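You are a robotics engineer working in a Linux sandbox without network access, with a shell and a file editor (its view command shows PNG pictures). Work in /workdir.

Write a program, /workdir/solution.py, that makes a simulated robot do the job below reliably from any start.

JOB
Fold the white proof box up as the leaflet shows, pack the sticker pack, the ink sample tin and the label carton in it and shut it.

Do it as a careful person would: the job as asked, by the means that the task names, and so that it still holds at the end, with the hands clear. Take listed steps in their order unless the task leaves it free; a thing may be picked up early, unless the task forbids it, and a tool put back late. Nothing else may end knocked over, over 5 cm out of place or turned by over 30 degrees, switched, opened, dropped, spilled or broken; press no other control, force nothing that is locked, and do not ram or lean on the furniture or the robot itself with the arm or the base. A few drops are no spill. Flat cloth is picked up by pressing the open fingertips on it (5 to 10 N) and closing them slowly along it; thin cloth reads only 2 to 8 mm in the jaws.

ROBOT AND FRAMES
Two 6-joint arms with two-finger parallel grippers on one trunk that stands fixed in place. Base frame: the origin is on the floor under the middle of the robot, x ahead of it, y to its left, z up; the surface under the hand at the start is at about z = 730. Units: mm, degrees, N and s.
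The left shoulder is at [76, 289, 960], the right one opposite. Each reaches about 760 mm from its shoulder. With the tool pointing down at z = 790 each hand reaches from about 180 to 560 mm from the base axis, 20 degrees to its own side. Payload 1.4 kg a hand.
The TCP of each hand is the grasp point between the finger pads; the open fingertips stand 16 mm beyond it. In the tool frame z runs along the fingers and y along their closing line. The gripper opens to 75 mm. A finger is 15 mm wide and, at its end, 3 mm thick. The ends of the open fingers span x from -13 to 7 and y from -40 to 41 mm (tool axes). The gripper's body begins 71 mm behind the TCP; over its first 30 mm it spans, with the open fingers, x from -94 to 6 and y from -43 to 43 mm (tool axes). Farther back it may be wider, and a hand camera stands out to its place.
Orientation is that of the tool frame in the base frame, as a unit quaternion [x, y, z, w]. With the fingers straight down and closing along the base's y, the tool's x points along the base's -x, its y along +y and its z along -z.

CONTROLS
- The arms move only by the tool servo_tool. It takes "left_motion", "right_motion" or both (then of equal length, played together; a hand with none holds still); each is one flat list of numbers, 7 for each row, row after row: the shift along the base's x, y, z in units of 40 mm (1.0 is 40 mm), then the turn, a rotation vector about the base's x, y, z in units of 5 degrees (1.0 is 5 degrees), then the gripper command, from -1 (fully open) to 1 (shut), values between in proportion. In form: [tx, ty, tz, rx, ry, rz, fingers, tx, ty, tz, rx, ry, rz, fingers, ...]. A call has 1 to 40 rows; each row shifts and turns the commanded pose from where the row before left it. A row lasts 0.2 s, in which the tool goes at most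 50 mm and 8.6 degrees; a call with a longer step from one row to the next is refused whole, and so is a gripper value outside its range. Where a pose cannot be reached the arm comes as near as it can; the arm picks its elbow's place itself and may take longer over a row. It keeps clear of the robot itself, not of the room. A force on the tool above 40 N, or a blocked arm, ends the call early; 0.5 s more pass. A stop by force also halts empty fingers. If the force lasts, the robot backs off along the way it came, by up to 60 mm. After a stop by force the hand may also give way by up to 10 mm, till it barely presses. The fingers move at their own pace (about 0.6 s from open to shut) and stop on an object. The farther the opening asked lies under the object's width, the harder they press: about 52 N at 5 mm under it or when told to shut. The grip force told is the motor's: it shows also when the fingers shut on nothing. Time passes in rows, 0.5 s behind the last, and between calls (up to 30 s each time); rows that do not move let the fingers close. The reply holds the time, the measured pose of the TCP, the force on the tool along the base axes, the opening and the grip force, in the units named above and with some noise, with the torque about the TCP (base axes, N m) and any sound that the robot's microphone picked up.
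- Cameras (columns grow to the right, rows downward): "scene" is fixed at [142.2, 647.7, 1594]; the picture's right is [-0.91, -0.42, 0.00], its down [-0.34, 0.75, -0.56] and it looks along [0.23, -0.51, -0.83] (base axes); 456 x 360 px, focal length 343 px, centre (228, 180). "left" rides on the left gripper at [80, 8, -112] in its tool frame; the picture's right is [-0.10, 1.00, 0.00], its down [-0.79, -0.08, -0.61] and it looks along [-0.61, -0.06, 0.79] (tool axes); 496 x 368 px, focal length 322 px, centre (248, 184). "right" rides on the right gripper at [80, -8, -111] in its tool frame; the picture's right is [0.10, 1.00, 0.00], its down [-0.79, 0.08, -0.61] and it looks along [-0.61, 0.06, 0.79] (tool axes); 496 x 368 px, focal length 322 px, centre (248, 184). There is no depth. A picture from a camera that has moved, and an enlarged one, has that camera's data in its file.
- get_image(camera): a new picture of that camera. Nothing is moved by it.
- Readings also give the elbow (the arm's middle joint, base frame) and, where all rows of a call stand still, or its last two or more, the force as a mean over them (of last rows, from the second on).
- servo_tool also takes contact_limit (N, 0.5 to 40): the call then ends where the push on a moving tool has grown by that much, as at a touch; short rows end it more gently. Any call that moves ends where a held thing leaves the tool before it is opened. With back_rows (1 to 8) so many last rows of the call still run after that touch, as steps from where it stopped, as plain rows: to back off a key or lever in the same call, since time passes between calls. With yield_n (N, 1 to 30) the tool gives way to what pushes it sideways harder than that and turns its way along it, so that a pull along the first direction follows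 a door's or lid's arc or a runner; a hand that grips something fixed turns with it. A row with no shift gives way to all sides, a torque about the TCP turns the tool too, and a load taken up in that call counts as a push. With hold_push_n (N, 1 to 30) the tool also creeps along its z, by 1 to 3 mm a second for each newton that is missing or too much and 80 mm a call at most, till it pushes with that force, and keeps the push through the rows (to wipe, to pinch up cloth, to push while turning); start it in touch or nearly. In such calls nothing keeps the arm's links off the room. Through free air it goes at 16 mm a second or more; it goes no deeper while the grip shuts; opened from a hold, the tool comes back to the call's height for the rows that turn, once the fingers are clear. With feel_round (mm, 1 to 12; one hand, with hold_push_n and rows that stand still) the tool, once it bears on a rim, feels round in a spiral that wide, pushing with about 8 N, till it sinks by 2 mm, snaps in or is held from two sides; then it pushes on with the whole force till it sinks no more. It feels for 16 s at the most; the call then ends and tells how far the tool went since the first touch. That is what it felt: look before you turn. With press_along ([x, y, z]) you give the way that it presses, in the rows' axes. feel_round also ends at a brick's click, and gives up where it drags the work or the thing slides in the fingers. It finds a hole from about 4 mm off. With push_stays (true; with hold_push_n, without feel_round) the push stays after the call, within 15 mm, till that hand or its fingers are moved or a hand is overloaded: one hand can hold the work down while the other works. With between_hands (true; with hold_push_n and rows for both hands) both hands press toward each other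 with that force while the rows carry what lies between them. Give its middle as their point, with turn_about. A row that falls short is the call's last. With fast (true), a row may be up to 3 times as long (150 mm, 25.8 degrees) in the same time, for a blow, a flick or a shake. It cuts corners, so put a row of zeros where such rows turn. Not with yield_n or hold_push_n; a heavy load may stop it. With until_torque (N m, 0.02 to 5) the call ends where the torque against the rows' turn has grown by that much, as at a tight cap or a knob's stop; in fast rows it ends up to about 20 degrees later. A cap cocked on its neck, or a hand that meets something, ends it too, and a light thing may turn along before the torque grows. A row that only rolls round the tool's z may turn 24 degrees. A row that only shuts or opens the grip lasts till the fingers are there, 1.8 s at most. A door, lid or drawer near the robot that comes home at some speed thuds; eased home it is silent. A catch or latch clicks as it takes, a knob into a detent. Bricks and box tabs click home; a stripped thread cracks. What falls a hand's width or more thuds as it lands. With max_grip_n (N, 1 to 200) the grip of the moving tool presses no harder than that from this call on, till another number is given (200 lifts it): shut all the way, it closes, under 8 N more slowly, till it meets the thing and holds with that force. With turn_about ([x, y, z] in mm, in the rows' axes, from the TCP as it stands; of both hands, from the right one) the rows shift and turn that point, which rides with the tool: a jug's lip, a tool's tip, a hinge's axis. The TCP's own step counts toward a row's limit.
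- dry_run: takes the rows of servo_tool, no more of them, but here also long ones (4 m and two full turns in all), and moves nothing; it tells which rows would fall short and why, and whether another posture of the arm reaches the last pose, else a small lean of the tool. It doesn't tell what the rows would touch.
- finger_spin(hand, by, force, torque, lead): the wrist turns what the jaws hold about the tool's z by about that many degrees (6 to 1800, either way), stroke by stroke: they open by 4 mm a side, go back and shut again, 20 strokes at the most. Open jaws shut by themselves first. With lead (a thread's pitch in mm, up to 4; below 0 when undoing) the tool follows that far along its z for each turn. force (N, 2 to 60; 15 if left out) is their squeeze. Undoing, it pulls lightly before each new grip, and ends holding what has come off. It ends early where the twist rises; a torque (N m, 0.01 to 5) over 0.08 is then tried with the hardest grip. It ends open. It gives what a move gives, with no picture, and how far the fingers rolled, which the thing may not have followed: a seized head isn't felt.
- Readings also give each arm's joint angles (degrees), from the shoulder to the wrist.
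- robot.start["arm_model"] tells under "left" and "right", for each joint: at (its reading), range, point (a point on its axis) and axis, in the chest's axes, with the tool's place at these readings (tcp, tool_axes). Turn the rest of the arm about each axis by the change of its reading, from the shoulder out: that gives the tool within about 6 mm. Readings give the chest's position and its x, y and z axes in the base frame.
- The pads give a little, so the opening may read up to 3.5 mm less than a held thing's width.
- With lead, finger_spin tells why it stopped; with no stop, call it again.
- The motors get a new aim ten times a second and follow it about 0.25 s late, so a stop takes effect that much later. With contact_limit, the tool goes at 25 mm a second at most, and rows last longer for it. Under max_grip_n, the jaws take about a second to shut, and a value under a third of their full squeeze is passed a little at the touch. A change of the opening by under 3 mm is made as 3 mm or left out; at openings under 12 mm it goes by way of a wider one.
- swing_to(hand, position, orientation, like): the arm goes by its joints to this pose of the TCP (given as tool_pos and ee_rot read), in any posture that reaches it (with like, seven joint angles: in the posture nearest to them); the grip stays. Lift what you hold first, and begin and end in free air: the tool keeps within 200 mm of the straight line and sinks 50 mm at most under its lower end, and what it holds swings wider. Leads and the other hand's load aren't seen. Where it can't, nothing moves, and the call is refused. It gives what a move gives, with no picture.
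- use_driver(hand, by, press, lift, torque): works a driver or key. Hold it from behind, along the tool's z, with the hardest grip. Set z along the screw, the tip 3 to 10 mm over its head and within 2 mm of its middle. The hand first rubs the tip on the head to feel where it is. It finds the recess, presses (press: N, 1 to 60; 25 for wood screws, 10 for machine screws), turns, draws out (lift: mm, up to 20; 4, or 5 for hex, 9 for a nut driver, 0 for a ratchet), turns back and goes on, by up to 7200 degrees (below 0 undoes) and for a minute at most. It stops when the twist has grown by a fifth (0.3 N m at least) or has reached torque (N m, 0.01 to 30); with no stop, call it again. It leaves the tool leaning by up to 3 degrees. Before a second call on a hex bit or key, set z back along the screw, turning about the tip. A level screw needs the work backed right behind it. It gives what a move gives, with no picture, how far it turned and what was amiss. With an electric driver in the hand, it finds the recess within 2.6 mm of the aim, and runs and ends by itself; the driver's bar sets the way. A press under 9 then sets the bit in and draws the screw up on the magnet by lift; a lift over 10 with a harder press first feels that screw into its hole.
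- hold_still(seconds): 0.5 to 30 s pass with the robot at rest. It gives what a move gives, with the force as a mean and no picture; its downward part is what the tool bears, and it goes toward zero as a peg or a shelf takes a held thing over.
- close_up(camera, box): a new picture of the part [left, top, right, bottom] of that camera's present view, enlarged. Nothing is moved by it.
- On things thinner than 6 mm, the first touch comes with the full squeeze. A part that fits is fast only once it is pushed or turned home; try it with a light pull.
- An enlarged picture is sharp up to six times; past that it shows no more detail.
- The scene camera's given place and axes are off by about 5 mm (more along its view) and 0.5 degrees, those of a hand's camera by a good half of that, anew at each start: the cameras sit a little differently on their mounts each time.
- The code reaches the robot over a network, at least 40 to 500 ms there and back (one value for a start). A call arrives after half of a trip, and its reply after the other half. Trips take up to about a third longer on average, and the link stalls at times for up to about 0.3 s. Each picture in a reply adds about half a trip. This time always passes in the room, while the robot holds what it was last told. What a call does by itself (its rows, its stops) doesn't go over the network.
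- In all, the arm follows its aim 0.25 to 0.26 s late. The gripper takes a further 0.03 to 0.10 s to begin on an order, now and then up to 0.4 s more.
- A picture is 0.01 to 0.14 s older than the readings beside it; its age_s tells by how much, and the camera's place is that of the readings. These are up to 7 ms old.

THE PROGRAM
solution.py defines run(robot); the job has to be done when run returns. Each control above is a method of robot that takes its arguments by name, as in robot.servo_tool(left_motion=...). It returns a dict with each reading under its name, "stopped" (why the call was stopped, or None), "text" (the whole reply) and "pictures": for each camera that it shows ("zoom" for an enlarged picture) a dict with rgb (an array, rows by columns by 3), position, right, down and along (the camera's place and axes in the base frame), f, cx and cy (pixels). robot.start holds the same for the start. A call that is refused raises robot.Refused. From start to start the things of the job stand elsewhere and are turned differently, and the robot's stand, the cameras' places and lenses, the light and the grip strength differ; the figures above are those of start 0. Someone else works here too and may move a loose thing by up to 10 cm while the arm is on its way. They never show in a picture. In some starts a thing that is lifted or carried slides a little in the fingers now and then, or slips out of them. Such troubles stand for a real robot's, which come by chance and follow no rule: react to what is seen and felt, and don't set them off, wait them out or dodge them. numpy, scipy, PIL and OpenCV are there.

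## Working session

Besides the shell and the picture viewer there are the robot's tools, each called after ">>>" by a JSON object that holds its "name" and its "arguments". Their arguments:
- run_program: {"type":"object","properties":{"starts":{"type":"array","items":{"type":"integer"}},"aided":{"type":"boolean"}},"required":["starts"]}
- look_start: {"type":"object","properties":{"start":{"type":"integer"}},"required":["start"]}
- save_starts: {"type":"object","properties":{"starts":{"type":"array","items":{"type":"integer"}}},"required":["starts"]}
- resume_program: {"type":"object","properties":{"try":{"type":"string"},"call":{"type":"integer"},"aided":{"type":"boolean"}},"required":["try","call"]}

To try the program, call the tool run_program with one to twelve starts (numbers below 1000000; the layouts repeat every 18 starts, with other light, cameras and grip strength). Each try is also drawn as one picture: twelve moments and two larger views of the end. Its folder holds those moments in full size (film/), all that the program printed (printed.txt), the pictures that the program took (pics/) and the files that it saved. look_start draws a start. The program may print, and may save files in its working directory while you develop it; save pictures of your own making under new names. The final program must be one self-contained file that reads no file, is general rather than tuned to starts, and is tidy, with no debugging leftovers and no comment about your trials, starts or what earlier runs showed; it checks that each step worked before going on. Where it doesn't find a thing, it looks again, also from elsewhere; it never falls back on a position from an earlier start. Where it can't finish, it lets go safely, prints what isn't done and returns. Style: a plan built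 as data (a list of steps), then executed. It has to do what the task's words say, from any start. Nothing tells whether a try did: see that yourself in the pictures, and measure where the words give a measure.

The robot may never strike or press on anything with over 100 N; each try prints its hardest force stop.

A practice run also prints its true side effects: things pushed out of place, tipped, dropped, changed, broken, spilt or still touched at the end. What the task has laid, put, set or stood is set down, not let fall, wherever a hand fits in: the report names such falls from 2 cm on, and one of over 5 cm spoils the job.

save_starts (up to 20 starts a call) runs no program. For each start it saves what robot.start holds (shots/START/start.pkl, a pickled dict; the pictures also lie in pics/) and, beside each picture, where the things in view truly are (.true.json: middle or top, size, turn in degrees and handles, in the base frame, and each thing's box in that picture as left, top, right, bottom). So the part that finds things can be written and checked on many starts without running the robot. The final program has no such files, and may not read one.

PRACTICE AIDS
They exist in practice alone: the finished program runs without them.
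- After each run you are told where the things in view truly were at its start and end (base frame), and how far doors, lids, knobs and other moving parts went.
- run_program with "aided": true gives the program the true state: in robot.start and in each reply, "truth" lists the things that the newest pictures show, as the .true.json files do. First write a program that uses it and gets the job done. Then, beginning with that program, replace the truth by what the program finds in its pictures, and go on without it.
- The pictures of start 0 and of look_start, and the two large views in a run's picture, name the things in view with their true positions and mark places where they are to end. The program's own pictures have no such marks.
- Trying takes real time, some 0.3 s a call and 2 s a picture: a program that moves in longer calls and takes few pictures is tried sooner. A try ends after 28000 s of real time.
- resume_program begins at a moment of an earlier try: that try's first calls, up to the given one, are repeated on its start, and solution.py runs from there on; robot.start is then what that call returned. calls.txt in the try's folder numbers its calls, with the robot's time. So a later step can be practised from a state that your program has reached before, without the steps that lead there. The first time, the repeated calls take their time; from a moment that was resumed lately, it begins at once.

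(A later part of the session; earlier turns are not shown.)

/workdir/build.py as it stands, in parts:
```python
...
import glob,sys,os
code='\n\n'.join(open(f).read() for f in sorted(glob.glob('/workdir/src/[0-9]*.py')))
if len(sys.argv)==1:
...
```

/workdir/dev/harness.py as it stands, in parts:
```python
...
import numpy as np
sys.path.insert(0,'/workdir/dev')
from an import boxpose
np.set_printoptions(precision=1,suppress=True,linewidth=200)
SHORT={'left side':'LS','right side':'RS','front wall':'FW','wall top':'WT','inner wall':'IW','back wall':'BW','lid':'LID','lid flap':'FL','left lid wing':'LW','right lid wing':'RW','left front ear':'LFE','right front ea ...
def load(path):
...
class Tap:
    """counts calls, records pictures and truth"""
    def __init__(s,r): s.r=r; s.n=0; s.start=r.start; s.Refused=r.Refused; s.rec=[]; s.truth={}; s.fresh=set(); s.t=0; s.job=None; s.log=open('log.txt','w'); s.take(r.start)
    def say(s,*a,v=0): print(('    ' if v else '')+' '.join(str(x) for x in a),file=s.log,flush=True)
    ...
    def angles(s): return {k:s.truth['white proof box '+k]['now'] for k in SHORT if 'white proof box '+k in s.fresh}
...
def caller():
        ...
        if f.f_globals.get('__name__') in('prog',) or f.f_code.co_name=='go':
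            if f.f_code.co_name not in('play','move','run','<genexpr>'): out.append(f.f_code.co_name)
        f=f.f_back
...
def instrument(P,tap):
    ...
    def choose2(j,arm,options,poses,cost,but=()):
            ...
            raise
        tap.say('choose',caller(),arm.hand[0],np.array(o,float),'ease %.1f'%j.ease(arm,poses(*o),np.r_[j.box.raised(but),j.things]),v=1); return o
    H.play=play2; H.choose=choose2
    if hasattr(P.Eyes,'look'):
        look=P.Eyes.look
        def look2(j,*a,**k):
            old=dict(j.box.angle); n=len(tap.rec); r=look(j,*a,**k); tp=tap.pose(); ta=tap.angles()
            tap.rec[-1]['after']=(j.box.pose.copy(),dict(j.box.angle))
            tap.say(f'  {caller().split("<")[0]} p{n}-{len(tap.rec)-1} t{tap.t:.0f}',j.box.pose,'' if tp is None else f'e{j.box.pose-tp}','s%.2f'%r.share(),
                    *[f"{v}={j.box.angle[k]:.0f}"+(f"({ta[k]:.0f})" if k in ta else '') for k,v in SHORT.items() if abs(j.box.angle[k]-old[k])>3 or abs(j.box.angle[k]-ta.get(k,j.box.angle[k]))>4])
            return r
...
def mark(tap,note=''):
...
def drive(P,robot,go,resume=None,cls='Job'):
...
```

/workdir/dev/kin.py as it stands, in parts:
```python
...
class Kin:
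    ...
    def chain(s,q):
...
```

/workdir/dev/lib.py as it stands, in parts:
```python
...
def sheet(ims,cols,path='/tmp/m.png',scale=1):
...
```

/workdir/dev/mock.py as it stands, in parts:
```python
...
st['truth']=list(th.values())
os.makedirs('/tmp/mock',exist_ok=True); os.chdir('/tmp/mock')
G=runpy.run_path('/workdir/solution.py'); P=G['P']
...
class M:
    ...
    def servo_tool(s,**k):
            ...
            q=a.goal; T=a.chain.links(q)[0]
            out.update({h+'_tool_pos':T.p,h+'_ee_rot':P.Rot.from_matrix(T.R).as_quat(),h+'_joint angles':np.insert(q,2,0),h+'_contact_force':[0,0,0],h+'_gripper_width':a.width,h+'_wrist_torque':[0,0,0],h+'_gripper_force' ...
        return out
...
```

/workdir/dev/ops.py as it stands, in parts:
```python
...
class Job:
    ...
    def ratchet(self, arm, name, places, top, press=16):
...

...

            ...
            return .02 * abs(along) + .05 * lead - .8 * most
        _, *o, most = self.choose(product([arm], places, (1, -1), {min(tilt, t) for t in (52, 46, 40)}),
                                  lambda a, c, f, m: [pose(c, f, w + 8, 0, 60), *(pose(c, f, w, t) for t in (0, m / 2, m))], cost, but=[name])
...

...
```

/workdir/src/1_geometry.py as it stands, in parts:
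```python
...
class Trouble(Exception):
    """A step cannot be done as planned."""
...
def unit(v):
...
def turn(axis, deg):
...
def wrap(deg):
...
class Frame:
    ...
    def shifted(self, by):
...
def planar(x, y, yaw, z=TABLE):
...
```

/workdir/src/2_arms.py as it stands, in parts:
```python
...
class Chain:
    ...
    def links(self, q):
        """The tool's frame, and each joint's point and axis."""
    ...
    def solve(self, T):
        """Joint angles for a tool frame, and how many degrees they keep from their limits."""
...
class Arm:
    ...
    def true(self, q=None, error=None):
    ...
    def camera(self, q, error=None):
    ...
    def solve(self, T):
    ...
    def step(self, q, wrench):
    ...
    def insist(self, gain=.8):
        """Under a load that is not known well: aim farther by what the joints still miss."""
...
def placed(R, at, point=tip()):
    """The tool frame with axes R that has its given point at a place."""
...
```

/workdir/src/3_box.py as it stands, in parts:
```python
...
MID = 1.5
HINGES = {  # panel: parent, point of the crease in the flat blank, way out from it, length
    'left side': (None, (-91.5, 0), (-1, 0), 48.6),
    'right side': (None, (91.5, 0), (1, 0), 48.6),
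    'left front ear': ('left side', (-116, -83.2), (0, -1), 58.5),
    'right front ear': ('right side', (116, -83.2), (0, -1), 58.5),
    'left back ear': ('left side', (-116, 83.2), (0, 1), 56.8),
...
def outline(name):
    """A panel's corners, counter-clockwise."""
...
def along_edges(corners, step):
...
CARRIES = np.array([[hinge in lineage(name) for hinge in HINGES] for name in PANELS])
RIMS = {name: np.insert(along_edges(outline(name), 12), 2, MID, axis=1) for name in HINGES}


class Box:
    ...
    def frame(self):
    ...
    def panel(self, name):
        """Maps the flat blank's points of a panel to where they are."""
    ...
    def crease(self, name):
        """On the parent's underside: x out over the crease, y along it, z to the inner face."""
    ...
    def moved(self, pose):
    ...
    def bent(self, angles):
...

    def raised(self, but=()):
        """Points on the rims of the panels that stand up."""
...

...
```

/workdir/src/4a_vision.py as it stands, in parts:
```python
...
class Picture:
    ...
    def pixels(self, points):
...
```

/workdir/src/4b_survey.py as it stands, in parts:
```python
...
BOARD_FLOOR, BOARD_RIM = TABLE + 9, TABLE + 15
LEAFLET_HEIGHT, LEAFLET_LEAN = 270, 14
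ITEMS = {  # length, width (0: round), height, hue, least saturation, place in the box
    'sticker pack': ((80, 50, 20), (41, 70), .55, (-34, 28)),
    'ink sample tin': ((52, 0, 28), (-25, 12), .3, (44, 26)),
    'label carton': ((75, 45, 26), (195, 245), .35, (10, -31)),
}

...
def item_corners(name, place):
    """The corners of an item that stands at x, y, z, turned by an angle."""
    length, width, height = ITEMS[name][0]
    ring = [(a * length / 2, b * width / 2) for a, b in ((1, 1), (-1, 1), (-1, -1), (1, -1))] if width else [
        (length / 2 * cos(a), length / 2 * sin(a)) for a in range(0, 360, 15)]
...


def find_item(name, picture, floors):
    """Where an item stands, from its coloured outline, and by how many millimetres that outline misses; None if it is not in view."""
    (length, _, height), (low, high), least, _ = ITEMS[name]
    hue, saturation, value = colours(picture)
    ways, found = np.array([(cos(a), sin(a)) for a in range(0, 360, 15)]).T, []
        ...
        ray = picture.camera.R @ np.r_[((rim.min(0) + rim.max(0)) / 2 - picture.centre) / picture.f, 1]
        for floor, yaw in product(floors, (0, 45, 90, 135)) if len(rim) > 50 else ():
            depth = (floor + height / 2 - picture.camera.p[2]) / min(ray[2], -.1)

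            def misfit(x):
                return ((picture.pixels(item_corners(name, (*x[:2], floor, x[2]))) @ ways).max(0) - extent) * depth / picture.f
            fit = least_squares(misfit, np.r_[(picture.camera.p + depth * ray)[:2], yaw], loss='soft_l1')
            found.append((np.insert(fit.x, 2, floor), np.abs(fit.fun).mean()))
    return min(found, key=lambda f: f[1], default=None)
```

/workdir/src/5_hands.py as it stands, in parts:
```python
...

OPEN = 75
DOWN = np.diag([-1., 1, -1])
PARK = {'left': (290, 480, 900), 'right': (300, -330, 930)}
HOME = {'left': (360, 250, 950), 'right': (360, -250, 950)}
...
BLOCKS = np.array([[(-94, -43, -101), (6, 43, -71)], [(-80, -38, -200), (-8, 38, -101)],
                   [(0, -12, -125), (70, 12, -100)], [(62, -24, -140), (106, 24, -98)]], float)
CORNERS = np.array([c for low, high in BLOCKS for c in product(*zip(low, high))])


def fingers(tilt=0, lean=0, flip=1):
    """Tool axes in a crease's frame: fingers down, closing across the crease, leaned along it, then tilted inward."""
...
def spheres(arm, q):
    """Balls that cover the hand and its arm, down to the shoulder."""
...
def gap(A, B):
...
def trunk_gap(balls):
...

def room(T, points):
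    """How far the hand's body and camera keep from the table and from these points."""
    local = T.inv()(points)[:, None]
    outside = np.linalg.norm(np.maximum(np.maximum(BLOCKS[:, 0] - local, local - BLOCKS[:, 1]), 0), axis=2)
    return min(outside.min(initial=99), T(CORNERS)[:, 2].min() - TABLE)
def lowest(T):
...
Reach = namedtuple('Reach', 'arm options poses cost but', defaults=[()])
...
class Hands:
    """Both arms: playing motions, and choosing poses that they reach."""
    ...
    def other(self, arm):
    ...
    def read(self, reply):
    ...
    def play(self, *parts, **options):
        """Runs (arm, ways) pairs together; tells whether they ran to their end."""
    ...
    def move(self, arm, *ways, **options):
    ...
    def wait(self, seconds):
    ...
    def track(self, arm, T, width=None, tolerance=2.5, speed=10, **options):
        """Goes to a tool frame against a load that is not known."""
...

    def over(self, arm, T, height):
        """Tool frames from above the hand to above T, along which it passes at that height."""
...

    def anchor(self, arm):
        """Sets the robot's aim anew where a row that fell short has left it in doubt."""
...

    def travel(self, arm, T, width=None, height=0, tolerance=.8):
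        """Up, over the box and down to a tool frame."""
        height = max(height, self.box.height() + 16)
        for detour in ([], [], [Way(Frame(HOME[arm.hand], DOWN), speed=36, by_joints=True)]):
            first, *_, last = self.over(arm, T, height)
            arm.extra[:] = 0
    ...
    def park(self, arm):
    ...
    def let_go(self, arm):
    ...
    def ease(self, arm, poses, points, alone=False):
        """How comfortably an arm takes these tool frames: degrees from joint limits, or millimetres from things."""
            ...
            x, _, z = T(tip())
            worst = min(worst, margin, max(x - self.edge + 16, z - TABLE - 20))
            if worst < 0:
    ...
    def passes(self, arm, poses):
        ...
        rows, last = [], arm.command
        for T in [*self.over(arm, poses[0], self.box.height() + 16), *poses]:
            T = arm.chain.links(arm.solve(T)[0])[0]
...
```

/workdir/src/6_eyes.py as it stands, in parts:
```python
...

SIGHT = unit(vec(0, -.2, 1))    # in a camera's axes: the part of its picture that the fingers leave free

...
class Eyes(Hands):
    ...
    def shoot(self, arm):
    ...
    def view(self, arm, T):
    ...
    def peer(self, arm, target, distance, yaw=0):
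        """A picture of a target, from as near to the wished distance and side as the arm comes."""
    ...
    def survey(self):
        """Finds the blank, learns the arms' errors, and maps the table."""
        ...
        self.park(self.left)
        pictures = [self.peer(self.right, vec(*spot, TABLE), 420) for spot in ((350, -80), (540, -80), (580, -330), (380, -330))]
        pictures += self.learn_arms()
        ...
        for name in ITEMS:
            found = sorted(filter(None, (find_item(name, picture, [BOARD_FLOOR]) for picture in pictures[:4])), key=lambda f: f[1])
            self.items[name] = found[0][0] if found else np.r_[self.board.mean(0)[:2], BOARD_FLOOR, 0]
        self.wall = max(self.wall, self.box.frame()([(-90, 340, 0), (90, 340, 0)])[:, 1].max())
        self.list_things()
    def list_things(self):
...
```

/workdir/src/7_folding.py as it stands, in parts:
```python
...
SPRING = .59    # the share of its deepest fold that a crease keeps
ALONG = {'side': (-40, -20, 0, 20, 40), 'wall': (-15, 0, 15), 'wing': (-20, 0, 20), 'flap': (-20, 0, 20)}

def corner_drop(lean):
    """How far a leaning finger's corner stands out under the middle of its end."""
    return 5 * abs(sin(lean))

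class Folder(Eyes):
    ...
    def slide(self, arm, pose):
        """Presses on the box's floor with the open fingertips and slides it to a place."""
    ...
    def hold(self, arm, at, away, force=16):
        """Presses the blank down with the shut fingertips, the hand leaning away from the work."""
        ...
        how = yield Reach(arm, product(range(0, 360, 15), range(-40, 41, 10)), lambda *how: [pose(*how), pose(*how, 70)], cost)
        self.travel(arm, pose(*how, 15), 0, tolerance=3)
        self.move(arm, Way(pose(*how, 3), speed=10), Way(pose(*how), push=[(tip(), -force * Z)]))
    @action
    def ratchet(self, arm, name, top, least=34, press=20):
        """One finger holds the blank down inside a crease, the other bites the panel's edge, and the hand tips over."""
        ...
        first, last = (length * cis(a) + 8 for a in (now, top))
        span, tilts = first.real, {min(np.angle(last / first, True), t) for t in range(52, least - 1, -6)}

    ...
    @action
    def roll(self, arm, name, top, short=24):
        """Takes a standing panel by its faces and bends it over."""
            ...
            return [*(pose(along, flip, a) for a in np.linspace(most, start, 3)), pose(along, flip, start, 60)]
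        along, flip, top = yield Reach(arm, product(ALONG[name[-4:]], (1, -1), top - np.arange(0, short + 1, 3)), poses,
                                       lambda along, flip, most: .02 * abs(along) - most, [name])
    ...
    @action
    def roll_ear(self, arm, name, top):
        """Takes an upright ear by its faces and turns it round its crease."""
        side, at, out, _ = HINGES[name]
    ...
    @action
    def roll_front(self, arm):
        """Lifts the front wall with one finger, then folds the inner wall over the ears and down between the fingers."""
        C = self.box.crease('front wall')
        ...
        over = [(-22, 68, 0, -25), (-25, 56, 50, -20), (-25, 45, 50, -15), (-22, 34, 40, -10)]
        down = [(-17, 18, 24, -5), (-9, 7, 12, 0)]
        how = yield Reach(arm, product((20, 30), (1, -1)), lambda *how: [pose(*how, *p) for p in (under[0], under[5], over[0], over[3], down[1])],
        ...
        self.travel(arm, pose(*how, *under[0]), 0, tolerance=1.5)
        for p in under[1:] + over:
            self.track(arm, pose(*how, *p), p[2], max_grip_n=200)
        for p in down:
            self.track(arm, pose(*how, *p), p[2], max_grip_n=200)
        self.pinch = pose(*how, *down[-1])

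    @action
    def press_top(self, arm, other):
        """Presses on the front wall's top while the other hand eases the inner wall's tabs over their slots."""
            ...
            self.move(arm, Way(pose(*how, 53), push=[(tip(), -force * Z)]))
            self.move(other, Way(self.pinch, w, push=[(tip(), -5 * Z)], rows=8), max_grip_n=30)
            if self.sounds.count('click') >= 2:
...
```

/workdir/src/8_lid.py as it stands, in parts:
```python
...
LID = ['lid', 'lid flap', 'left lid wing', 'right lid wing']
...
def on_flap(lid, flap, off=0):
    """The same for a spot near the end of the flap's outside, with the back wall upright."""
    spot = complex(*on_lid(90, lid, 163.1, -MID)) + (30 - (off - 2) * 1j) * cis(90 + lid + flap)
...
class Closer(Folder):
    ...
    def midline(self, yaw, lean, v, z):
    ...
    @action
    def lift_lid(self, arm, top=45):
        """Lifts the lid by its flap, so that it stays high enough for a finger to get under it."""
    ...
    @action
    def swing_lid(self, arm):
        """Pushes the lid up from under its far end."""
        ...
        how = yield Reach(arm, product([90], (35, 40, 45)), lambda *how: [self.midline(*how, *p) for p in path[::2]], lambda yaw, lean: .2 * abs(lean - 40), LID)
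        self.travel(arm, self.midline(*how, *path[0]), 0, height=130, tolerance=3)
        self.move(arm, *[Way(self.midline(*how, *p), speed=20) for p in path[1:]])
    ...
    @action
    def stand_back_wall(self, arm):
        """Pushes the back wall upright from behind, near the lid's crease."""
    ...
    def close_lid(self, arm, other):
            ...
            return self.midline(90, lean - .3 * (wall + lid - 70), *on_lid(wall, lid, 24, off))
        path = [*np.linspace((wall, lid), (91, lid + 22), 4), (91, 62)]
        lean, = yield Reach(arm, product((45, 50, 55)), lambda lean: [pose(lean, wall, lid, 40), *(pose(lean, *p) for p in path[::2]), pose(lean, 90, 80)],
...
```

```bash
cd /workdir; python3 - <<'EOF'
p='src/3_box.py'; s=open(p).read()
s=s.replace('''RIMS = {name: np.insert(along_edges(outline(name), 12), 2, MID, axis=1) for name in HINGES}
''','''RIMS = {name: np.insert(along_edges(outline(name), 12), 2, MID, axis=1) for name in HINGES}
RIMS['lid'] = np.r_[RIMS['lid'], list(product(range(-60, 61, 30), range(165, 280, 28), [MID]))]
''')
old=s[s.index("    def raised(self"):]
s=s.replace(old,'''    def rims(self, but=()):
        return np.concatenate([self.panel(name)(RIMS[name]) for name in HINGES if name not in but])

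    def raised(self, but=()):
        """Points on the panels that stand up."""
        points = self.rims(but)
        return points[points[:, 2] > TABLE + 8]
''')
open(p,'w').write(s)

p='src/5_hands.py'; s=open(p).read()
s=s.replace('''CORNERS = np.array([c for low, high in BLOCKS for c in product(*zip(low, high))])
''','''WITH_FINGERS = np.r_[BLOCKS, [[(-13, -43, -71), (7, 43, 16)]]]
CORNERS = np.array([c for low, high in BLOCKS for c in product(*zip(low, high))])
''')
s=s.replace("def room(T, points):","def room(T, points, blocks=BLOCKS):").replace("np.maximum(BLOCKS[:, 0] - local, local - BLOCKS[:, 1])","np.maximum(blocks[:, 0] - local, local - blocks[:, 1])")
old=s[s.index("    def over(self"):s.index("    def anchor(self")]
s=s.replace(old,'''    def over(self, arm, T):
        """Tool frames from above the hand to above T, along which it passes over the walls and clear of all else."""
        points, rated = np.r_[self.box.raised(), self.things], []
        for height in range(CRUISE, 290, 20):
            up = []
            for F in (arm.true(), T):
                rise = max(0, height - lowest(F))
                up.append(next((U for f in (1, .75, .5) for U in [F.shifted(f * rise * Z)] if arm.solve(U)[1] > 0), F))
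            q0, q1 = (arm.solve(U)[0] for U in up)
            between = [arm.true(q0 + f * (q1 - q0)) for f in np.linspace(0, 1, 10)[1:-1]]
            rated.append((min(min(lowest(F) - CRUISE + 20, room(F, points, WITH_FINGERS)) for F in between), [up[0], *between, up[1]]))
            if rated[-1][0] > 12:
                break
        return max(rated, key=lambda r: r[0])[1]

''')
s=s.replace("OPEN = 75\n","OPEN = 75\nCRUISE = 72      # the fingertips' height over the table on their way\n")
s=s.replace('''    def travel(self, arm, T, width=None, height=0, tolerance=.8):
        """Up, over the box and down to a tool frame."""
        height = max(height, self.box.height() + 16)
''','''    def travel(self, arm, T, width=None, tolerance=.8):
        """Up, over the box and down to a tool frame."""
''').replace("self.over(arm, T, height)","self.over(arm, T)").replace("self.over(arm, poses[0], self.box.height() + 16)","self.over(arm, poses[0])")
s=s.replace("worst = min(worst, margin, max(x - self.edge + 16, z - TABLE - 20))","worst = min(worst, margin, x - self.edge + 12 if z < TABLE + 7 else 99)")
open(p,'w').write(s)

p='src/4b_survey.py'; s=open(p).read()
s=s.replace("def find_item(name, picture, floors):","def find_item(name, picture, floor):")
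old=s[s.index("        for floor, yaw in product(floors"):]
s=s.replace(old,'''        depth = (floor + height / 2 - picture.camera.p[2]) / min(ray[2], -.1)

        def misfit(x):
            return ((picture.pixels(item_corners(name, (*x[:2], floor, x[2]))) @ ways).max(0) - extent) * depth / picture.f
        for yaw in (0, 45, 90, 135) if len(rim) > 50 else ():
            fit = least_squares(misfit, np.r_[(picture.camera.p + depth * ray)[:2], yaw], loss='soft_l1')
            found.append((np.insert(fit.x, 2, floor), np.abs(fit.fun).mean()))
    return min(found, key=lambda f: f[1], default=(None, np.inf))
''').replace('''misses; None if it is not in view."""''','''misses."""''')
s=s.replace('''ITEMS = {  # length, width (0: round), height, hue, least saturation, place in the box
    'sticker pack': ((80, 50, 20), (41, 70), .55, (-34, 28)),
    'ink sample tin': ((52, 0, 28), (-25, 12), .3, (44, 26)),
    'label carton': ((75, 45, 26), (195, 245), .35, (10, -31)),
}''','''Item = namedtuple('Item', 'length width height hues saturation grip spot')     # a round one is as wide as long
ITEMS = {
    'sticker pack': Item(80, 50, 20, (41, 70), .55, 12, (-34, 28)),
    'ink sample tin': Item(52, 52, 28, (-25, 12), .3, 14, (44, 26)),
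    'label carton': Item(75, 45, 26, (195, 245), .35, 7, (10, -31)),
}''')
s=s.replace("    length, width, height = ITEMS[name][0]\n","    length, width, height = ITEMS[name][:3]\n").replace("if width else [","if width < length else [")
s=s.replace("    (length, _, height), (low, high), least, _ = ITEMS[name]\n","    height, (low, high), least = ITEMS[name][2:5]\n")
open(p,'w').write(s)

p='src/6_eyes.py'; s=open(p).read()
s=s.replace('''            found = sorted(filter(None, (find_item(name, picture, [BOARD_FLOOR]) for picture in pictures[:4])), key=lambda f: f[1])
            self.items[name] = found[0][0] if found else np.r_[self.board.mean(0)[:2], BOARD_FLOOR, 0]
''','''            place, miss = min((find_item(name, picture, BOARD_FLOOR) for picture in pictures[:4]), key=lambda f: f[1])
            self.items[name] = place if miss < 4 else np.r_[self.board.mean(0)[:2], BOARD_FLOOR, 0]
''')
s=s.replace("for spot in ((350, -80), (540, -80), (580, -330), (380, -330))]","for spot in BESIDE]")
s=s.replace("SIGHT = unit(","BESIDE = [(350, -80), (540, -80), (580, -330), (380, -330)]     # spots from which the table's right part is seen\nSIGHT = unit(")
open(p,'w').write(s)

p='src/7_folding.py'; s=open(p).read()
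s=s.replace('''    @action
    def roll_ear''','''    @action
    def lay(self, arm, name, top):
        """One finger holds the blank down well inside a crease while the other closes on the standing panel and lays it over."""
        C, length, now = self.box.crease(name), HINGES[name][3], self.box.angle[name]
        foot, path = -min(OPEN - 8 - length * cos(now), length + 4), []
        for angle in np.linspace(now, top, 9):
            spot = (.68 * length - 2j) * cis(angle) - foot
            tilt = np.angle(spot, True)
            path.append((angle, max(abs(spot), length * cos(angle - tilt) - foot * cos(tilt)), tilt))

        def pose(along, flip, w, tilt, z=2):
            return C * placed(fingers(tilt, 0, flip), vec(foot, along, z), tip(-flip, w))

        def cost(along, flip):
            return .02 * abs(along) + .05 * arm.load(arm.solve(pose(along, flip, length, 25))[0], vec(0, 0, -20, 0, 0, 0))[1]
        along, flip = yield Reach(arm, product(ALONG[name[-4:]], (1, -1)), lambda *how: [pose(*how, OPEN, 1, 60), *(pose(*how, *p[1:]) for p in path[::-3])],
                                  cost, [name])
        at = partial(pose, along, flip)

        def way(w, tilt, down=0, **timing):
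            return Way(at(w, tilt), w, [(tip(-flip, w), -20 * Z), (tip(flip, w), -down * Z)], **timing)
        self.travel(arm, at(OPEN, 1, 14 + length * sin(now)), OPEN, tolerance=1.5)
        self.move(arm, Way(at(OPEN, 1, 4), speed=12), way(OPEN, 1))
        self.move(arm, way(OPEN, .6 * path[0][2]), *[way(w, tilt, max(0, -6 * cos(a)), rows=2) for a, w, tilt in path], max_grip_n=45)
        self.wait(10)
        self.move(arm, way(min(arm.opening + 25, OPEN), path[-1][2], rows=3), way(OPEN, 4, speed=24), Way(at(OPEN, 4, 4)), Way(at(OPEN, 4, 16 + length)))

    @action
    def roll_ear''')
s=s.replace("def ratchet(self, arm, name, top, least=34, press=20):","def ratchet(self, arm, name, top, press=20):").replace("for t in range(52, least - 1, -6)}","for t in (52, 46, 40)}")
s=s.replace("def roll(self, arm, name, top, short=24):","def roll(self, arm, name, top):").replace("top - np.arange(0, short + 1, 3))","{min(top, t) for t in range(128, 153, 3)})")
open(p,'w').write(s)

p='src/8_lid.py'; s=open(p).read()
s=s.replace(", 0, height=130, tolerance=3)",", 0, tolerance=3)")
s=s.replace("path = [*np.linspace((wall, lid), (91, lid + 22), 4), (91, 62)]","path = [*np.linspace((wall, lid), (91, min(lid + 22, 56)), 4), (91, 62)]")
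s+='''        ahead = 1

        def both(lid, down, *spot):
            """The fingertip on the lid is held in its place by pushing forward more or less."""
            nonlocal ahead
            A, B = pose(lean, 90, lid), self.midline(*self.front, *spot)
            for _ in range(4):
                self.play((arm, [Way(A, push=[(tip(), -down * Z - ahead * back)], speed=8)]), (other, [Way(B, speed=8)]))
                behind = (arm.true()(tip()) - A(tip())) @ back
                if abs(behind) < 2 and other.miss(B) < 2:
                    break
                ahead = np.clip(ahead + .3 * behind, -2, 10)
                other.insist()
        self.travel(arm, pose(lean, wall, lid, 60), 0, tolerance=3)
        self.move(arm, Way(pose(lean, wall, lid, 8)))
        for w, a in path[1:]:
            self.move(arm, Way(pose(lean, w, a), push=[(tip(), -min(2, (w - wall) / 20) * back - 5 * max(0, -cos(w + a)) * Z)], rows=5))
        self.wait(5)
        self.move(other, Way(self.midline(*self.front, -80, 55), rows=3), Way(self.midline(*self.front, -80, 62)))
        both(63, 3, -130, 66)
        self.box = self.box.bent({'back wall': 90, 'lid': 60})
        self.look(other, 'lid', 'lid flap', at=(0, -60, 70))
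        lid, flap = self.box.angle['lid'], self.box.angle['lid flap']
        self.travel(other, self.midline(*self.front, *on_flap(lid, flap, 30)), 0, tolerance=3)
        both(63, 3, *on_flap(lid, flap, 6))
        lid = min(lid + 3, 70)
        for lid, flap, down in (*((lid, f, 3) for f in np.arange(flap + 10, 90, 20)), (lid, 95, 5), (lid + 2, 108, 8), (75, 106, 10), (79, 102, 12)):
            both(lid, down, *on_flap(lid, flap))
        other.extra[:], ahead = 0, 3
        both(80, 14, -105, 70)
        self.box = self.box.bent({'lid': 92, 'lid flap': 86})

    @action
    def press_lid(self, arm):
        how = yield Reach(arm, product((0, 90, 180, 270), (-10, -20, -30, -40)), lambda *how: [self.midline(*how, -55, z) for z in (110, 53)],
                          lambda yaw, lean: .2 * abs(lean), LID)
        T = self.midline(*how, -55, 53)
        self.travel(arm, T.shifted(40 * Z), 0, tolerance=3)
        self.move(arm, Way(T, speed=8), Way(T, push=[(tip(), -5 * Z)]))
        self.wait(8)
        self.let_go(arm)
'''
open(p,'w').write(s)
EOF
cat > src/8b_packing.py <<'EOF'
# ---------------------------------------------------------------- packing

def grasp(place, turned, lean, tilt):
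    """The tool frame that takes an item across its width."""
    x, y, z, yaw = place
    height = 3 + corner_drop(lean) + 10 * cos(lean) + 26 * abs(sin(tilt))
    return planar(x, y, yaw, z) * placed(turn(Z, 90 + turned) @ fingers(tilt, lean), height * Z, tip() - 10 * Z)


class Packer(Closer):
    """Finding the items and laying them in the box."""

    def inside(self, place):
        return np.abs(self.box.frame().inv()(place[:3])[:2]).max() < 72

    def spot_item(self, name, picture, most=2.5):
        """Notes where an item is, if this picture shows it well enough."""
        place, miss = find_item(name, picture, self.items[name][2])
        if place is not None:
            on_board = cv2.pointPolygonTest(np.float32(self.board[:, :2]), tuple(map(float, place[:2])), False) > 0
            place, miss = find_item(name, picture, BOARD_FLOOR if on_board else TABLE + 3 * self.inside(place))
        if miss < most:
            self.items[name] = place
            self.list_things()
        return miss < most

    def seek_item(self, name):
        """Looks for an item where it was, then in the box and over the table."""
        x, y = self.items[name][:2]
        for spot, distance in (((x, y), 280), ((x, y), 420), (self.box.pose[:2], 350), *((spot, 400) for spot in BESIDE)):
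            with suppress(OutOfReach):
                if self.spot_item(name, self.peer(self.right, vec(*spot, TABLE), distance), 3.5):
                    return
        raise Trouble(f'the {name} is not to be seen')

    @action
    def transfer(self, arm, name):
        """Takes an item and sets it down in the box; gives up where it is not where it was seen or is not held."""
        item, seen = ITEMS[name], self.items[name]
        wide, B = item.width + 16, self.box.frame()

        def grips(turned, lean, tilt, laid):
            goal = (*B((*item.spot, 3)), self.box.pose[2] + laid - turned)
            return grasp(self.items[name], turned, lean, tilt), grasp(goal, turned, lean, tilt)

        def poses(*how):
            take, put = grips(*how)
            return [take.shifted(60 * Z), take, put.shifted(66 * Z), put]
        turns = (0, 180) if item.width < item.length else range(0, 360, 30)
        how = yield Reach(arm, product(turns, range(-40, 41, 10), (0, -8, 8), (0, 180)), poses, lambda turned, lean, tilt, laid: .15 * abs(lean) + abs(tilt))
        self.travel(arm, grips(*how)[0].shifted(60 * Z), OPEN, tolerance=3)
        self.wait(.5)
        if not self.spot_item(name, self.shoot(arm)) or np.linalg.norm(self.items[name][:2] - seen[:2]) > 20:
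            return
        self.items[name][3] = seen[3] + wrap(2 * (self.items[name][3] - seen[3])) / 2 * (item.width < item.length)
        take, put = grips(*how)
        self.track(arm, take.shifted(36 * Z), wide, 1.2, max_grip_n=item.grip)
        self.move(arm, Way(take, speed=8), Way(take, rows=2))
        if arm.miss(take) < 6:
            self.move(arm, Way(None, 0, rows=10))
        if abs(arm.opening - item.width) < 7 and self.move(arm, Way(take.shifted(25 * Z), speed=8)):
            self.travel(arm, put.shifted(62 * Z), tolerance=1.5)
            self.move(arm, Way(put.shifted(5 * Z), speed=10), Way(put, speed=3), Way(put, push=[(tip(), -1.5 * Z)], rows=4))
            self.items[name] = np.r_[B((*item.spot, 3)), self.box.pose[2]]
        T = arm.true(arm.goal)
        self.move(arm, Way(T, wide - 2, rows=4), Way(T.shifted(70 * Z), speed=12))
EOF
cat > src/9_job.py <<'EOF'
# ---------------------------------------------------------------- the job

PLACES = np.array(list(product(range(300, 501, 20), range(20, 341, 20), np.arange(-22.5, 46, 7.5))))
SLIPS = vec((10, -8, -3), (-10, 8, 3), (10, 8, 3), (-10, -8, -3))
EARS = [name for name in HINGES if name.endswith('ear')]


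class Job(Packer):
    """The steps of the plan, each with its check."""

    def serves(self, box, needs):
        """Whether the hands would reach for these actions, each with its folds, if the box lay there."""
        real = self.box
        try:
            for angles, act, *args in needs:
                self.box = box.bent(angles)
                arm, options, poses, _, but = act.reach(self, *args)
                points = np.r_[self.box.raised(but), self.things]
                if not any(self.ease(arm, poses(*option), points, alone=True) > 1.5 for option in options):
                    return False
            return True
        finally:
            self.box = real

    def route(self, needs):
        """The next stop on the way to the nearest free place that serves."""
        here, things = self.box.pose, cKDTree(self.things[:, :2])
        rims = self.box.frame().inv()(self.box.rims())

        def clearance(pose):
            F = planar(*pose)
            points = F(rims)
            return min(things.query(points[:, :2])[0].min(), F([(0, 0, 0), (0, 70, 0)])[:, 0].min() - self.edge - 40,
                       points[:, 0].min() - 100, self.wall + 20 - points[:, 1].max())
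        least = min(16, clearance(here) - 2)
        free = [pose for pose in sorted(PLACES, key=lambda pose: np.linalg.norm((pose - here) * (1, 1, 2.5))) if clearance(pose) > 20]
        for margin, pose in product((1, .4, 0), free):
            if all(self.serves(self.box.moved(pose + margin * slip), needs) for slip in SLIPS):
                for stop in (pose, np.r_[pose[:2], here[2]], np.r_[here[:2], pose[2]]):
                    if min(map(clearance, np.r_[np.linspace(here, stop, 8), np.linspace(stop, pose, 8)])) > least:
                        return stop
        raise Trouble('there is no place on the table where the hands reach the box')

    def bring(self, *needs):
        """Slides the box until the hands reach for these actions."""
        for _ in range(7):
            if self.serves(self.box, needs):
                return
            stop = self.route(needs)
            arm = self.left if self.serves(self.box, [({}, Job.slide, self.left, stop)]) else self.right
            self.park(self.other(arm))
            self.slide(arm, stop)
            self.look(arm)
        raise Trouble('the box does not slide to where the hands reach it')

    def fold_up(self, name, rest):
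        """Folds a panel until it stays at this angle."""
        top, arm = rest / SPRING + 2, self.left
        strokes = [({name: 0}, Job.ratchet, arm, name, top), ({name: 50}, Job.roll, arm, name, top), ({name: 70}, Job.lay, arm, name, top)]
        for _ in range(14):
            now = self.box.angle[name]
            if now > rest - 3:
                return
            stage = int(now > 45) + int(now > 64)
            self.bring(*strokes[stage:1 + int(rest > 48) + int(rest > 67)])
            self.park(self.right)
            strokes[stage][1](self, arm, name, top)
            self.look(arm, name, at=(*HINGES[name][1], 0))
        raise Trouble(f'the {name} does not stay up')
EOF
python3 - <<'EOF'
import re
p='/workdir/dev/harness.py'; s=open(p).read()
s=s.replace("tp=tap.pose(); ta=tap.angles()","tp=tap.pose(); ta=tap.angles()\n            if tp is not None:\n                if not hasattr(j,'gauge'): j.gauge=j.box.pose-tp\n                tp=tp+j.gauge")
s=s.replace("if f.f_code.co_name not in('play','move','run','<genexpr>')","if f.f_code.co_name not in('play','move','run','<genexpr>','do','<listcomp>')")
s=s.replace("    if hasattr(P.Eyes,'look'):","""    route=P.Job.route
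    def route2(j,needs):
        t=time.process_time(); r=route(j,needs); tap.say('  route',[n[1].__name__ for n in needs],j.box.pose,'->',r,'%.0fs'%(time.process_time()-t)); return r
    P.Job.route=route2
    if hasattr(P.Eyes,'look'):""")
s=s.replace("""tap.say(f'  {caller().split("<")[0]} p{n}""","""tap.say(f'  {tap.last} p{n}""").replace("s.t=0; s.job=None;","s.t=0; s.last=''; s.job=None;")
s=s.replace("        tap.say('choose',caller()","        if not caller().startswith('peer'): tap.last=getattr(poses,'__qualname__','').split('.')[1]+str([round(float(v)) for v in o]).replace(' ','')\n        tap.say('choose',caller()")
open(p,'w').write(s)
EOF
cat > dev/x_sides.py <<'EOF'
def run(robot): drive(P,robot,go)
def go(j,tap):
    j.survey(); tap.say('blank',j.box.pose,tap.pose(),'edge',j.edge,'pics',len(tap.rec))
    j.look(j.left); mark(tap)
    j.fold_up('left side',86); j.fold_up('right side',86); mark(tap)
EOF
python3 build.py dev/x_sides.py; cat > dev/offline.py <<'EOF'
"""offline rehearsal from a surveyed state: perfect arms, modelled folds"""
import sys,os; sys.path.insert(0,'/workdir/dev')
import glob,pickle,runpy,numpy as np,time
os.makedirs('/tmp/mock',exist_ok=True); os.chdir('/tmp/mock')
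import harness
code='\n\n'.join(open(f).read() for f in sorted(glob.glob('/workdir/src/[0-9]*.py'))); path=f'/tmp/mock/p{os.getpid()}.py'; open(path,'w').write(code)
P=harness.load(path)
def rehearse(s,go):
    f=sorted(glob.glob(f'/workdir/dev/states/{s}.pkl'))[0]
    d,truth=pickle.load(open(f,'rb')); j=P.Job.__new__(P.Job); vars(j).update(d); j.list_things()
    class M:
        class Refused(Exception): pass
        def servo_tool(s,**k):
            out=dict(stopped=None,text='',time=0)
            for a in j.arms:
                h=a.hand
                for r in np.reshape(k.get(h+'_motion',[]),(-1,7)): assert np.linalg.norm(r[:3])*40<=50 and np.linalg.norm(r[3:6])*5<=8.6 and abs(r[6])<=1,r
                q=a.goal; T=a.chain.links(q)[0]
                out.update({h+'_tool_pos':T.p,h+'_ee_rot':P.Rot.from_matrix(T.R).as_quat(),h+'_joint angles':np.insert(q,2,0),h+'_contact_force':[0,0,0],h+'_gripper_width':max(a.width,j.held),h+'_wrist_torque':[0,0,0],h+'_gripper_force':0})
            return out
        def swing_to(s,**k): return s.servo_tool()
        def dry_run(s,**k): return dict(text='',stopped=None)
        def hold_still(s,seconds): return s.servo_tool()
    j.robot=M(); j.held=0; j.shoot=lambda arm:None; out=[]; st=dict(op='',o=None)
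    def choose(arm,options,poses,cost,but=()):
        name=poses.__qualname__.split('.')[1]; options=list(options)
        try: o=P.Hands.choose(j,arm,options,poses,cost,but)
        except P.Trouble:
            pts=np.r_[j.box.raised(but),j.things]; res=[]; beside=P.spheres(j.other(arm),j.other(arm).q)
            for o in options:
                m=[]
                for T in poses(*o):
                    q,mm=arm.solve(T); S=P.spheres(arm,q); m.append([mm,P.room(T,pts)-3,P.trunk_gap(S[:-2])/2,P.gap(S,beside)/2])
                m=np.array(m); res.append((m.min(),o,m.min(0),m.argmin(0)))
            r=max(res,key=lambda r:r[0]); out.append(f'WHY {name} {np.array(r[1],float)} ik,room,trunk,other {r[2]} {r[3]}'); raise
        if name!='peer':
            st.update(op=name,o=o); e=j.ease(arm,poses(*o),np.r_[j.box.raised(but),j.things])
            if name!='slide': out.append(name[:9]+(f'{o[-1]:.0f}' if name in('ratchet','roll') else str(o[:3]).replace(' ','') if name=='transfer' else '')+(f'!{e:.0f}' if e<3 else ''))
        return o
    j.choose=choose
    def look(arm,*loose,at=(0,0,0)):
        j.peer(arm,j.box.frame()(at),330); op,o=st['op'],st['o']; A={}
        if op=='slide': out.append('>%s%.0f,%.0f,%.0f'%(arm.hand[0],*j.box.pose))
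        elif op=='ratchet':
            n=loose[0]; L=P.HINGES[n][3]; f=L*P.cis(j.box.angle[n])+8; t=np.angle(f,True)+o[-1]; A={n:.59*(t+np.degrees(np.arcsin(8*P.sin(t)/L)))}
        elif op=='roll': A={loose[0]:.59*o[-1]}
        elif op=='lay': A={loose[0]:87}
        elif op=='roll_ear': A={loose[0]:83}
        elif op in('press_top','roll_front'): A={k:90 for k in('front wall','wall top','inner wall','left side','right side','left front ear','right front ear')}
        elif op=='lift_lid': A={'back wall':12,'lid':14}
        elif op=='swing_lid': A={'back wall':20,'lid':32}
        elif op=='stand_back_wall': A={'back wall':44,'lid':30}
        j.box=j.box.bent(A); st['op']=''
    j.look=look
    def spot(name,picture,most=0): j.held=P.ITEMS[name].width; j.list_things(); return True
    j.spot_item=spot
    t=time.time()
    try: go(j)
    except Exception as e:
        import traceback; out.append(repr(e) if isinstance(e,P.Trouble) else traceback.format_exc()[-700:])
    print(s,'edge%.0f'%j.edge,*out,'%.0fs'%(time.time()-t),flush=True)
if __name__=='__main__':
    def go(j):
        for what,step,*args in P.PLAN[1:]: step(j,*args)
    for s in sys.argv[1:]: rehearse(int(s),go)
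EOF
mkdir -p dev/states; for s in 6 10 12 14; do cp runs/075_start$s/state_*.pkl dev/states/$s.pkl; done
python3 - <<'EOF'
import sys; sys.path.insert(0,'/workdir/dev')
from offline import *
def go(j): j.fold_up('left side',86); j.fold_up('right side',86)
for s in (6,10,12,14): rehearse(s,go)
EOF
```

```text
6 edge152 ratchet46 ratchet52 roll143!2 ratchet52 ratchet52 roll148 1s
10 edge265 ratchet40 ratchet40 ratchet40 roll128 lay >l380,140,8 ratchet52 ratchet52 roll148 2s
12 edge247 >l460,120,45 ratchet52 ratchet52 roll140 lay >l420,120,45 ratchet52 ratchet52 roll148 3s
14 edge308 >l420,180,15 ratchet40 ratchet40 ratchet40 roll128 lay ratchet52 ratchet52 roll148!2 4s
```

```bash
cd /workdir; ls runs/002_start10/pics runs/003_start9/pics runs/004* | head -40; python3 -c "
from PIL import Image; import glob
for f in sorted(glob.glob('runs/002_start10/pics/*.png')): print(f, Image.open(f).size)"
```

```text
runs/002_start10/pics:
000_left.json
000_left.png
000_right.json
000_right.png
000_scene.json
000_scene.png
001_zoom.json
001_zoom.png
002_zoom.json
002_zoom.png
003_zoom.json
003_zoom.png
004_zoom.json
004_zoom.png
005_zoom.json
005_zoom.png
006_zoom.json
006_zoom.png

runs/003_start9/pics:
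000_left.json
000_left.png
000_right.json
000_right.png
000_scene.json
000_scene.png

runs/004_start4:
calls.txt
film
film.png
pics
printed.txt
solution.py
runs/002_start10/pics/000_left.png (496, 368)
runs/002_start10/pics/000_right.png (496, 368)
runs/002_start10/pics/000_scene.png (456, 360)
runs/002_start10/pics/001_zoom.png (456, 360)
runs/002_start10/pics/002_zoom.png (456, 360)
runs/002_start10/pics/003_zoom.png (456, 360)
runs/002_start10/pics/004_zoom.png (456, 360)
runs/002_start10/pics/005_zoom.png (456, 360)
runs/002_start10/pics/006_zoom.png (456, 360)
```

```bash
cd /workdir; python3 - <<'EOF'
import sys; sys.path.insert(0,'dev')
from lib import *
sheet([np.array(Image.open(f'runs/002_start10/pics/00{i}_zoom.png')) for i in (1,2,3,4,5,6)],3)
EOF
```

```text
(no output)
```

View /tmp/m.png

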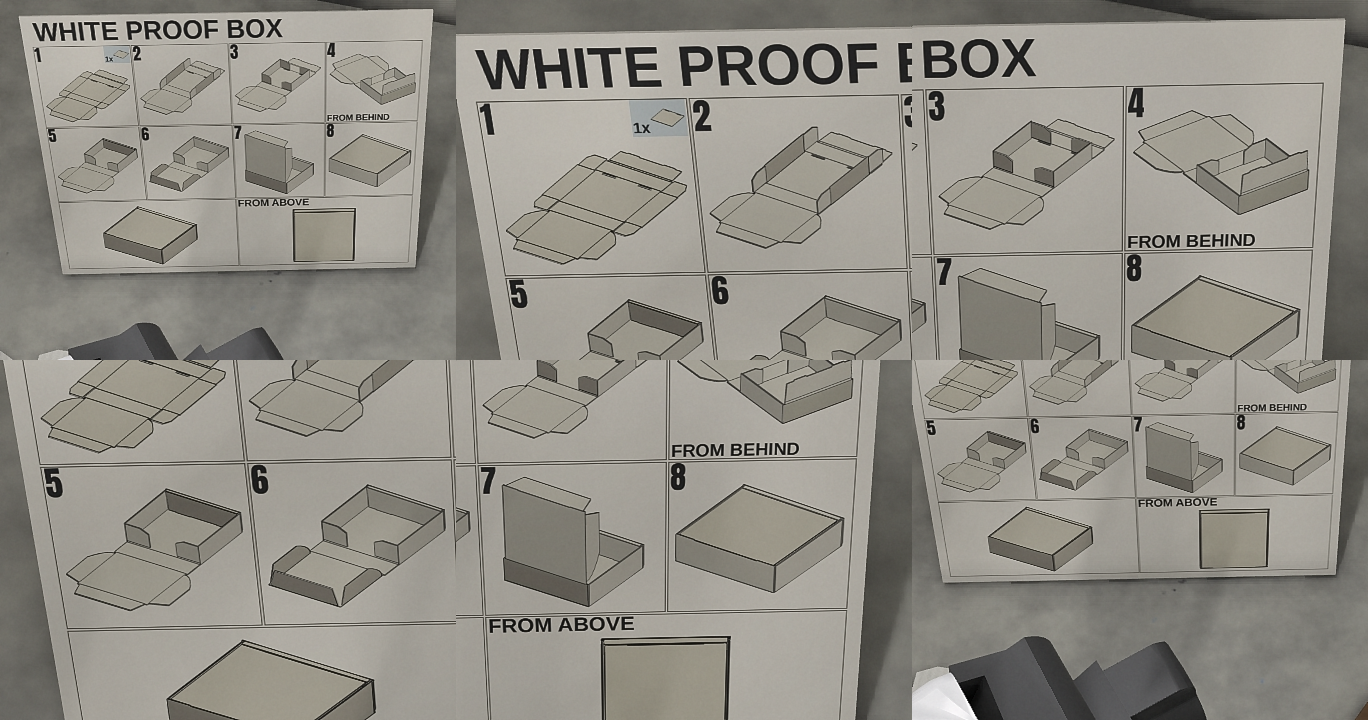

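```bash
cd /workdir; python3 - <<'EOF'
p='src/7_folding.py'; s=open(p).read()
s=s.replace('''        for p in under[1:] + over:
            self.track(arm, pose(*how, *p), p[2], max_grip_n=200)
        for p in down:
            self.track(arm, pose(*how, *p), p[2], max_grip_n=200)
        self.pinch = pose(*how, *down[-1])
''','''        for p in under[1:] + over + down:
            self.track(arm, pose(*how, *p), p[2], max_grip_n=200)
        self.pinch = C.inv() * pose(*how, *down[-1])
        self.box = self.box.bent({**TRAY, 'wall top': 60, 'inner wall': 120})
''').replace("Way(self.pinch, w,","Way(C * self.pinch, w,").replace("(-9, 7, 12, 0)]","(-9, 5, 12, 0)]")
s=s.replace('''        self.let_go(arm)
''','''        self.let_go(arm)
        self.move(other, Way(None, 26, rows=3))
        self.let_go(other)
        self.box = self.box.bent(TRAY)
''')
s=s.replace("\n\ndef corner_drop","EARS = {'left back ear': (0, -110), 'right back ear': (0, -110), 'left front ear': (50, -128), 'right front ear': (-50, -128)}    # where to hold for each\nTRAY = dict.fromkeys(['left side', 'right side', 'left front ear', 'right front ear', 'front wall', 'wall top', 'inner wall'], 90)\n\n\ndef corner_drop")
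open(p,'w').write(s)
p='src/9_job.py'; s=open(p).read()
s=s.replace("EARS = [name for name in HINGES if name.endswith('ear')]\n","")
s+='''
    def turn_ears(self):
        def needs(name):
            at = EARS[name]
            return ({}, Job.roll_ear, self.left, name, 143), ({}, Job.hold, self.right, at, (at[0] / 5, -20))
        for name in list(EARS) * 2:
            if self.box.angle[name] < 70:
                self.bring(*chain(*(needs(ear) for ear in EARS if self.box.angle[ear] < 70)))
                self.park(self.left)
                for _, act, *args in needs(name)[::-1]:
                    act(self, *args)
                self.let_go(self.right)
                self.look(self.left, name, HINGES[name][0])
        if min(self.box.angle[name] for name in EARS) < 70:
            raise Trouble('an ear does not stay in')

    def lock_front(self):
        left, right = self.arms
        self.fold_up('inner wall', 24)
        self.bring(({}, Job.roll_front, right), (TRAY, Job.press_top, left, right))
        self.sounds = ''
        self.hold(left, (0, 30), (0, 20))
        self.roll_front(right)
        self.let_go(left)
        self.look(left, at=(0, -30, 0))
        self.press_top(left, right)
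        self.park(right)
        self.look(left, 'front wall', at=(0, -50, 20))
        if self.sounds.count('click') < 2 or self.box.angle['front wall'] < 82:
            raise Trouble('the tabs have not clicked home')

    def raise_lid(self):
        left, right = self.arms
        stages = [({}, Job.lift_lid, left), ({'back wall': 12, 'lid': 14}, Job.swing_lid, left), ({'back wall': 20, 'lid': 32}, Job.stand_back_wall, left)]
        raised = {'back wall': 44, 'lid': 30}
        self.bring(*stages, ({}, Job.hold_floor, right), (raised, Job.hold_front, right), (raised, Job.close_lid, left, right),
                   *((raised, Job.transfer, right, name) for name in ITEMS if self.within_reach(name)))
        self.park(left)
        self.hold_floor(right)
        for _ in range(5):
            wall, lid = self.box.angle['back wall'], self.box.angle['lid']
            if wall > 36:
                return self.let_go(right)
            stage = int(wall + lid > 12) + int(wall + lid > 42)
            stages[stage][1](self, left)
            self.box = self.box.bent(stages[stage + 1][0] if stage < 2 else raised)
            self.look(left, 'back wall', 'lid', at=(0, 170, 40))
        raise Trouble('the lid does not stay up')

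    def within_reach(self, name):
        return any(self.right.solve(grasp(self.items[name], *how).shifted(60 * Z))[1] > 3
                   for how in product(range(0, 360, 180 if ITEMS[name].width < ITEMS[name].length else 30), range(-40, 41, 10), (0, -8, 8)))

    def pack(self):
        """Packs the items in their order; one that lies too far comes last, and is drawn nearer first."""
        self.park(self.left)
        for name in sorted(ITEMS, key=lambda name: not self.within_reach(name)):
            for _ in range(7):
                self.seek_item(name)
                if self.inside(self.items[name]):
                    break
                (self.transfer if self.within_reach(name) else self.draw_near)(self.right, name)
            else:
                raise Trouble(f'the {name} is not in the box')

    def shut(self):
        left, right = self.arms
        for _ in range(3):
            self.look(right, 'back wall', 'lid', at=(0, 40, 50))
            self.park(left)
            self.hold_front(right)
            self.close_lid(left, right)
            self.press_lid(right)
            self.let_go(left)
            self.park(right)
            self.wait(10)
            self.look(left, 'lid', 'lid flap', at=(0, -20, 50))
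            if self.box.angle['lid'] > 85:
                return
        raise Trouble('the lid does not stay shut')

    def leave(self):
        """Lets go of whatever the hands touch, and takes them away."""
        for arm in self.arms:
            with suppress(Trouble, self.robot.Refused):
                arm.extra[:] = 0
                self.move(arm, Way(arm.true(), min(OPEN, arm.opening + 16), rows=4))
                self.let_go(arm)
            with suppress(Trouble, self.robot.Refused):
                self.park(arm)


PLAN = [
    ('find the blank and map the table', Job.survey),
    ('stand the left side up', Job.fold_up, 'left side', 86),
    ('stand the right side up', Job.fold_up, 'right side', 86),
    ('turn the four ears in', Job.turn_ears),
    ('roll the front wall over the ears and lock it', Job.lock_front),
    ('fold the left wing of the lid', Job.fold_up, 'left lid wing', 87),
    ('fold the right wing of the lid', Job.fold_up, 'right lid wing', 87),
    ('fold the flap of the lid', Job.fold_up, 'lid flap', 60),
    ('raise the back wall and the lid', Job.raise_lid),
    ('pack the three items', Job.pack),
    ('shut the lid and tuck its flap in', Job.shut),
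]


def run(robot):
    job = Job(robot)
    for done, (what, step, *args) in enumerate(PLAN):
        try:
            step(job, *args)
        except (Trouble, robot.Refused) as trouble:
            print(f'Stopped: {trouble}. Not done:', '; '.join(what for what, *_ in PLAN[done:]))
            break
        print('Done:', what)
    job.leave()
'''
open(p,'w').write(s)
p='src/8b_packing.py'; s=open(p).read()
s+='''
    @action
    def draw_near(self, arm, name):
        """Presses on an item with the open fingertips and draws it toward the shoulder."""
        x, y, z, yaw = self.items[name]
        toward = unit((arm.chain.points[0] - (x, y, z)) * (1, 1, 0))
        top = vec(x, y, z + ITEMS[name].height + 1) + 8 * toward

        def pose(flip, lean):
            return placed(np.array([-toward, np.cross(toward, Z), Z]).T @ turn(Z, 90) @ fingers(0, lean, flip), top + corner_drop(lean) * Z)
        T = pose(*(yield Reach(arm, product((1, -1), range(-60, 61, 10)), lambda *how: [pose(*how).shifted(by) for by in (40 * Z, 0, 70 * toward)],
                               lambda flip, lean: .2 * abs(lean))))
        self.travel(arm, T.shifted(20 * Z), 30, tolerance=2)
        down = [(tip(), -5 * Z)]
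        self.move(arm, Way(T, speed=6), Way(T, push=down), Way(T.shifted(70 * toward), push=down, speed=6), Way(T.shifted(70 * toward), push=down, rows=2))
        self.let_go(arm)
        self.items[name][:3] += 70 * toward
'''
open(p,'w').write(s)
EOF
python3 dev/offline.py 6 10 & python3 dev/offline.py 12 14; wait
```

```text
6 edge152 ratchet46 ratchet52 roll143!2 ratchet52 ratchet52 roll148 >l360,160,0 hold roll_ear hold roll_ear hold WHY roll_ear [  1. -10.  88.] ik,room,trunk,other [25.5 57.3 -1.7 -0.9] [4 4 3 2] OutOfReach('the left hand does not reach') 3s
10 edge265 ratchet40 ratchet40 ratchet40 roll128 lay >l380,140,8 ratchet52 ratchet52 roll148 >l380,160,-8 hold roll_ear hold roll_ear hold roll_ear hold roll_ear!1 ratchet37 hold roll_fron press_top Trouble('the tabs have not clicked home') 8s
12 edge247 >l460,120,45 ratchet52 ratchet52 roll140 lay >l420,120,45 ratchet52 ratchet52 roll148 >l380,180,0 hold roll_ear hold roll_ear hold roll_ear hold roll_ear!2 ratchet37 hold roll_fron press_top Trouble('the tabs have not clicked home') 24s
14 edge308 >l420,180,15 ratchet40 ratchet40 ratchet40 roll128 lay ratchet52 ratchet52 roll148!2 >l400,180,0 hold roll_ear hold roll_ear hold roll_ear hold roll_ear ratchet37 hold roll_fron press_top Trouble('the tabs have not clicked home') 9s
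```

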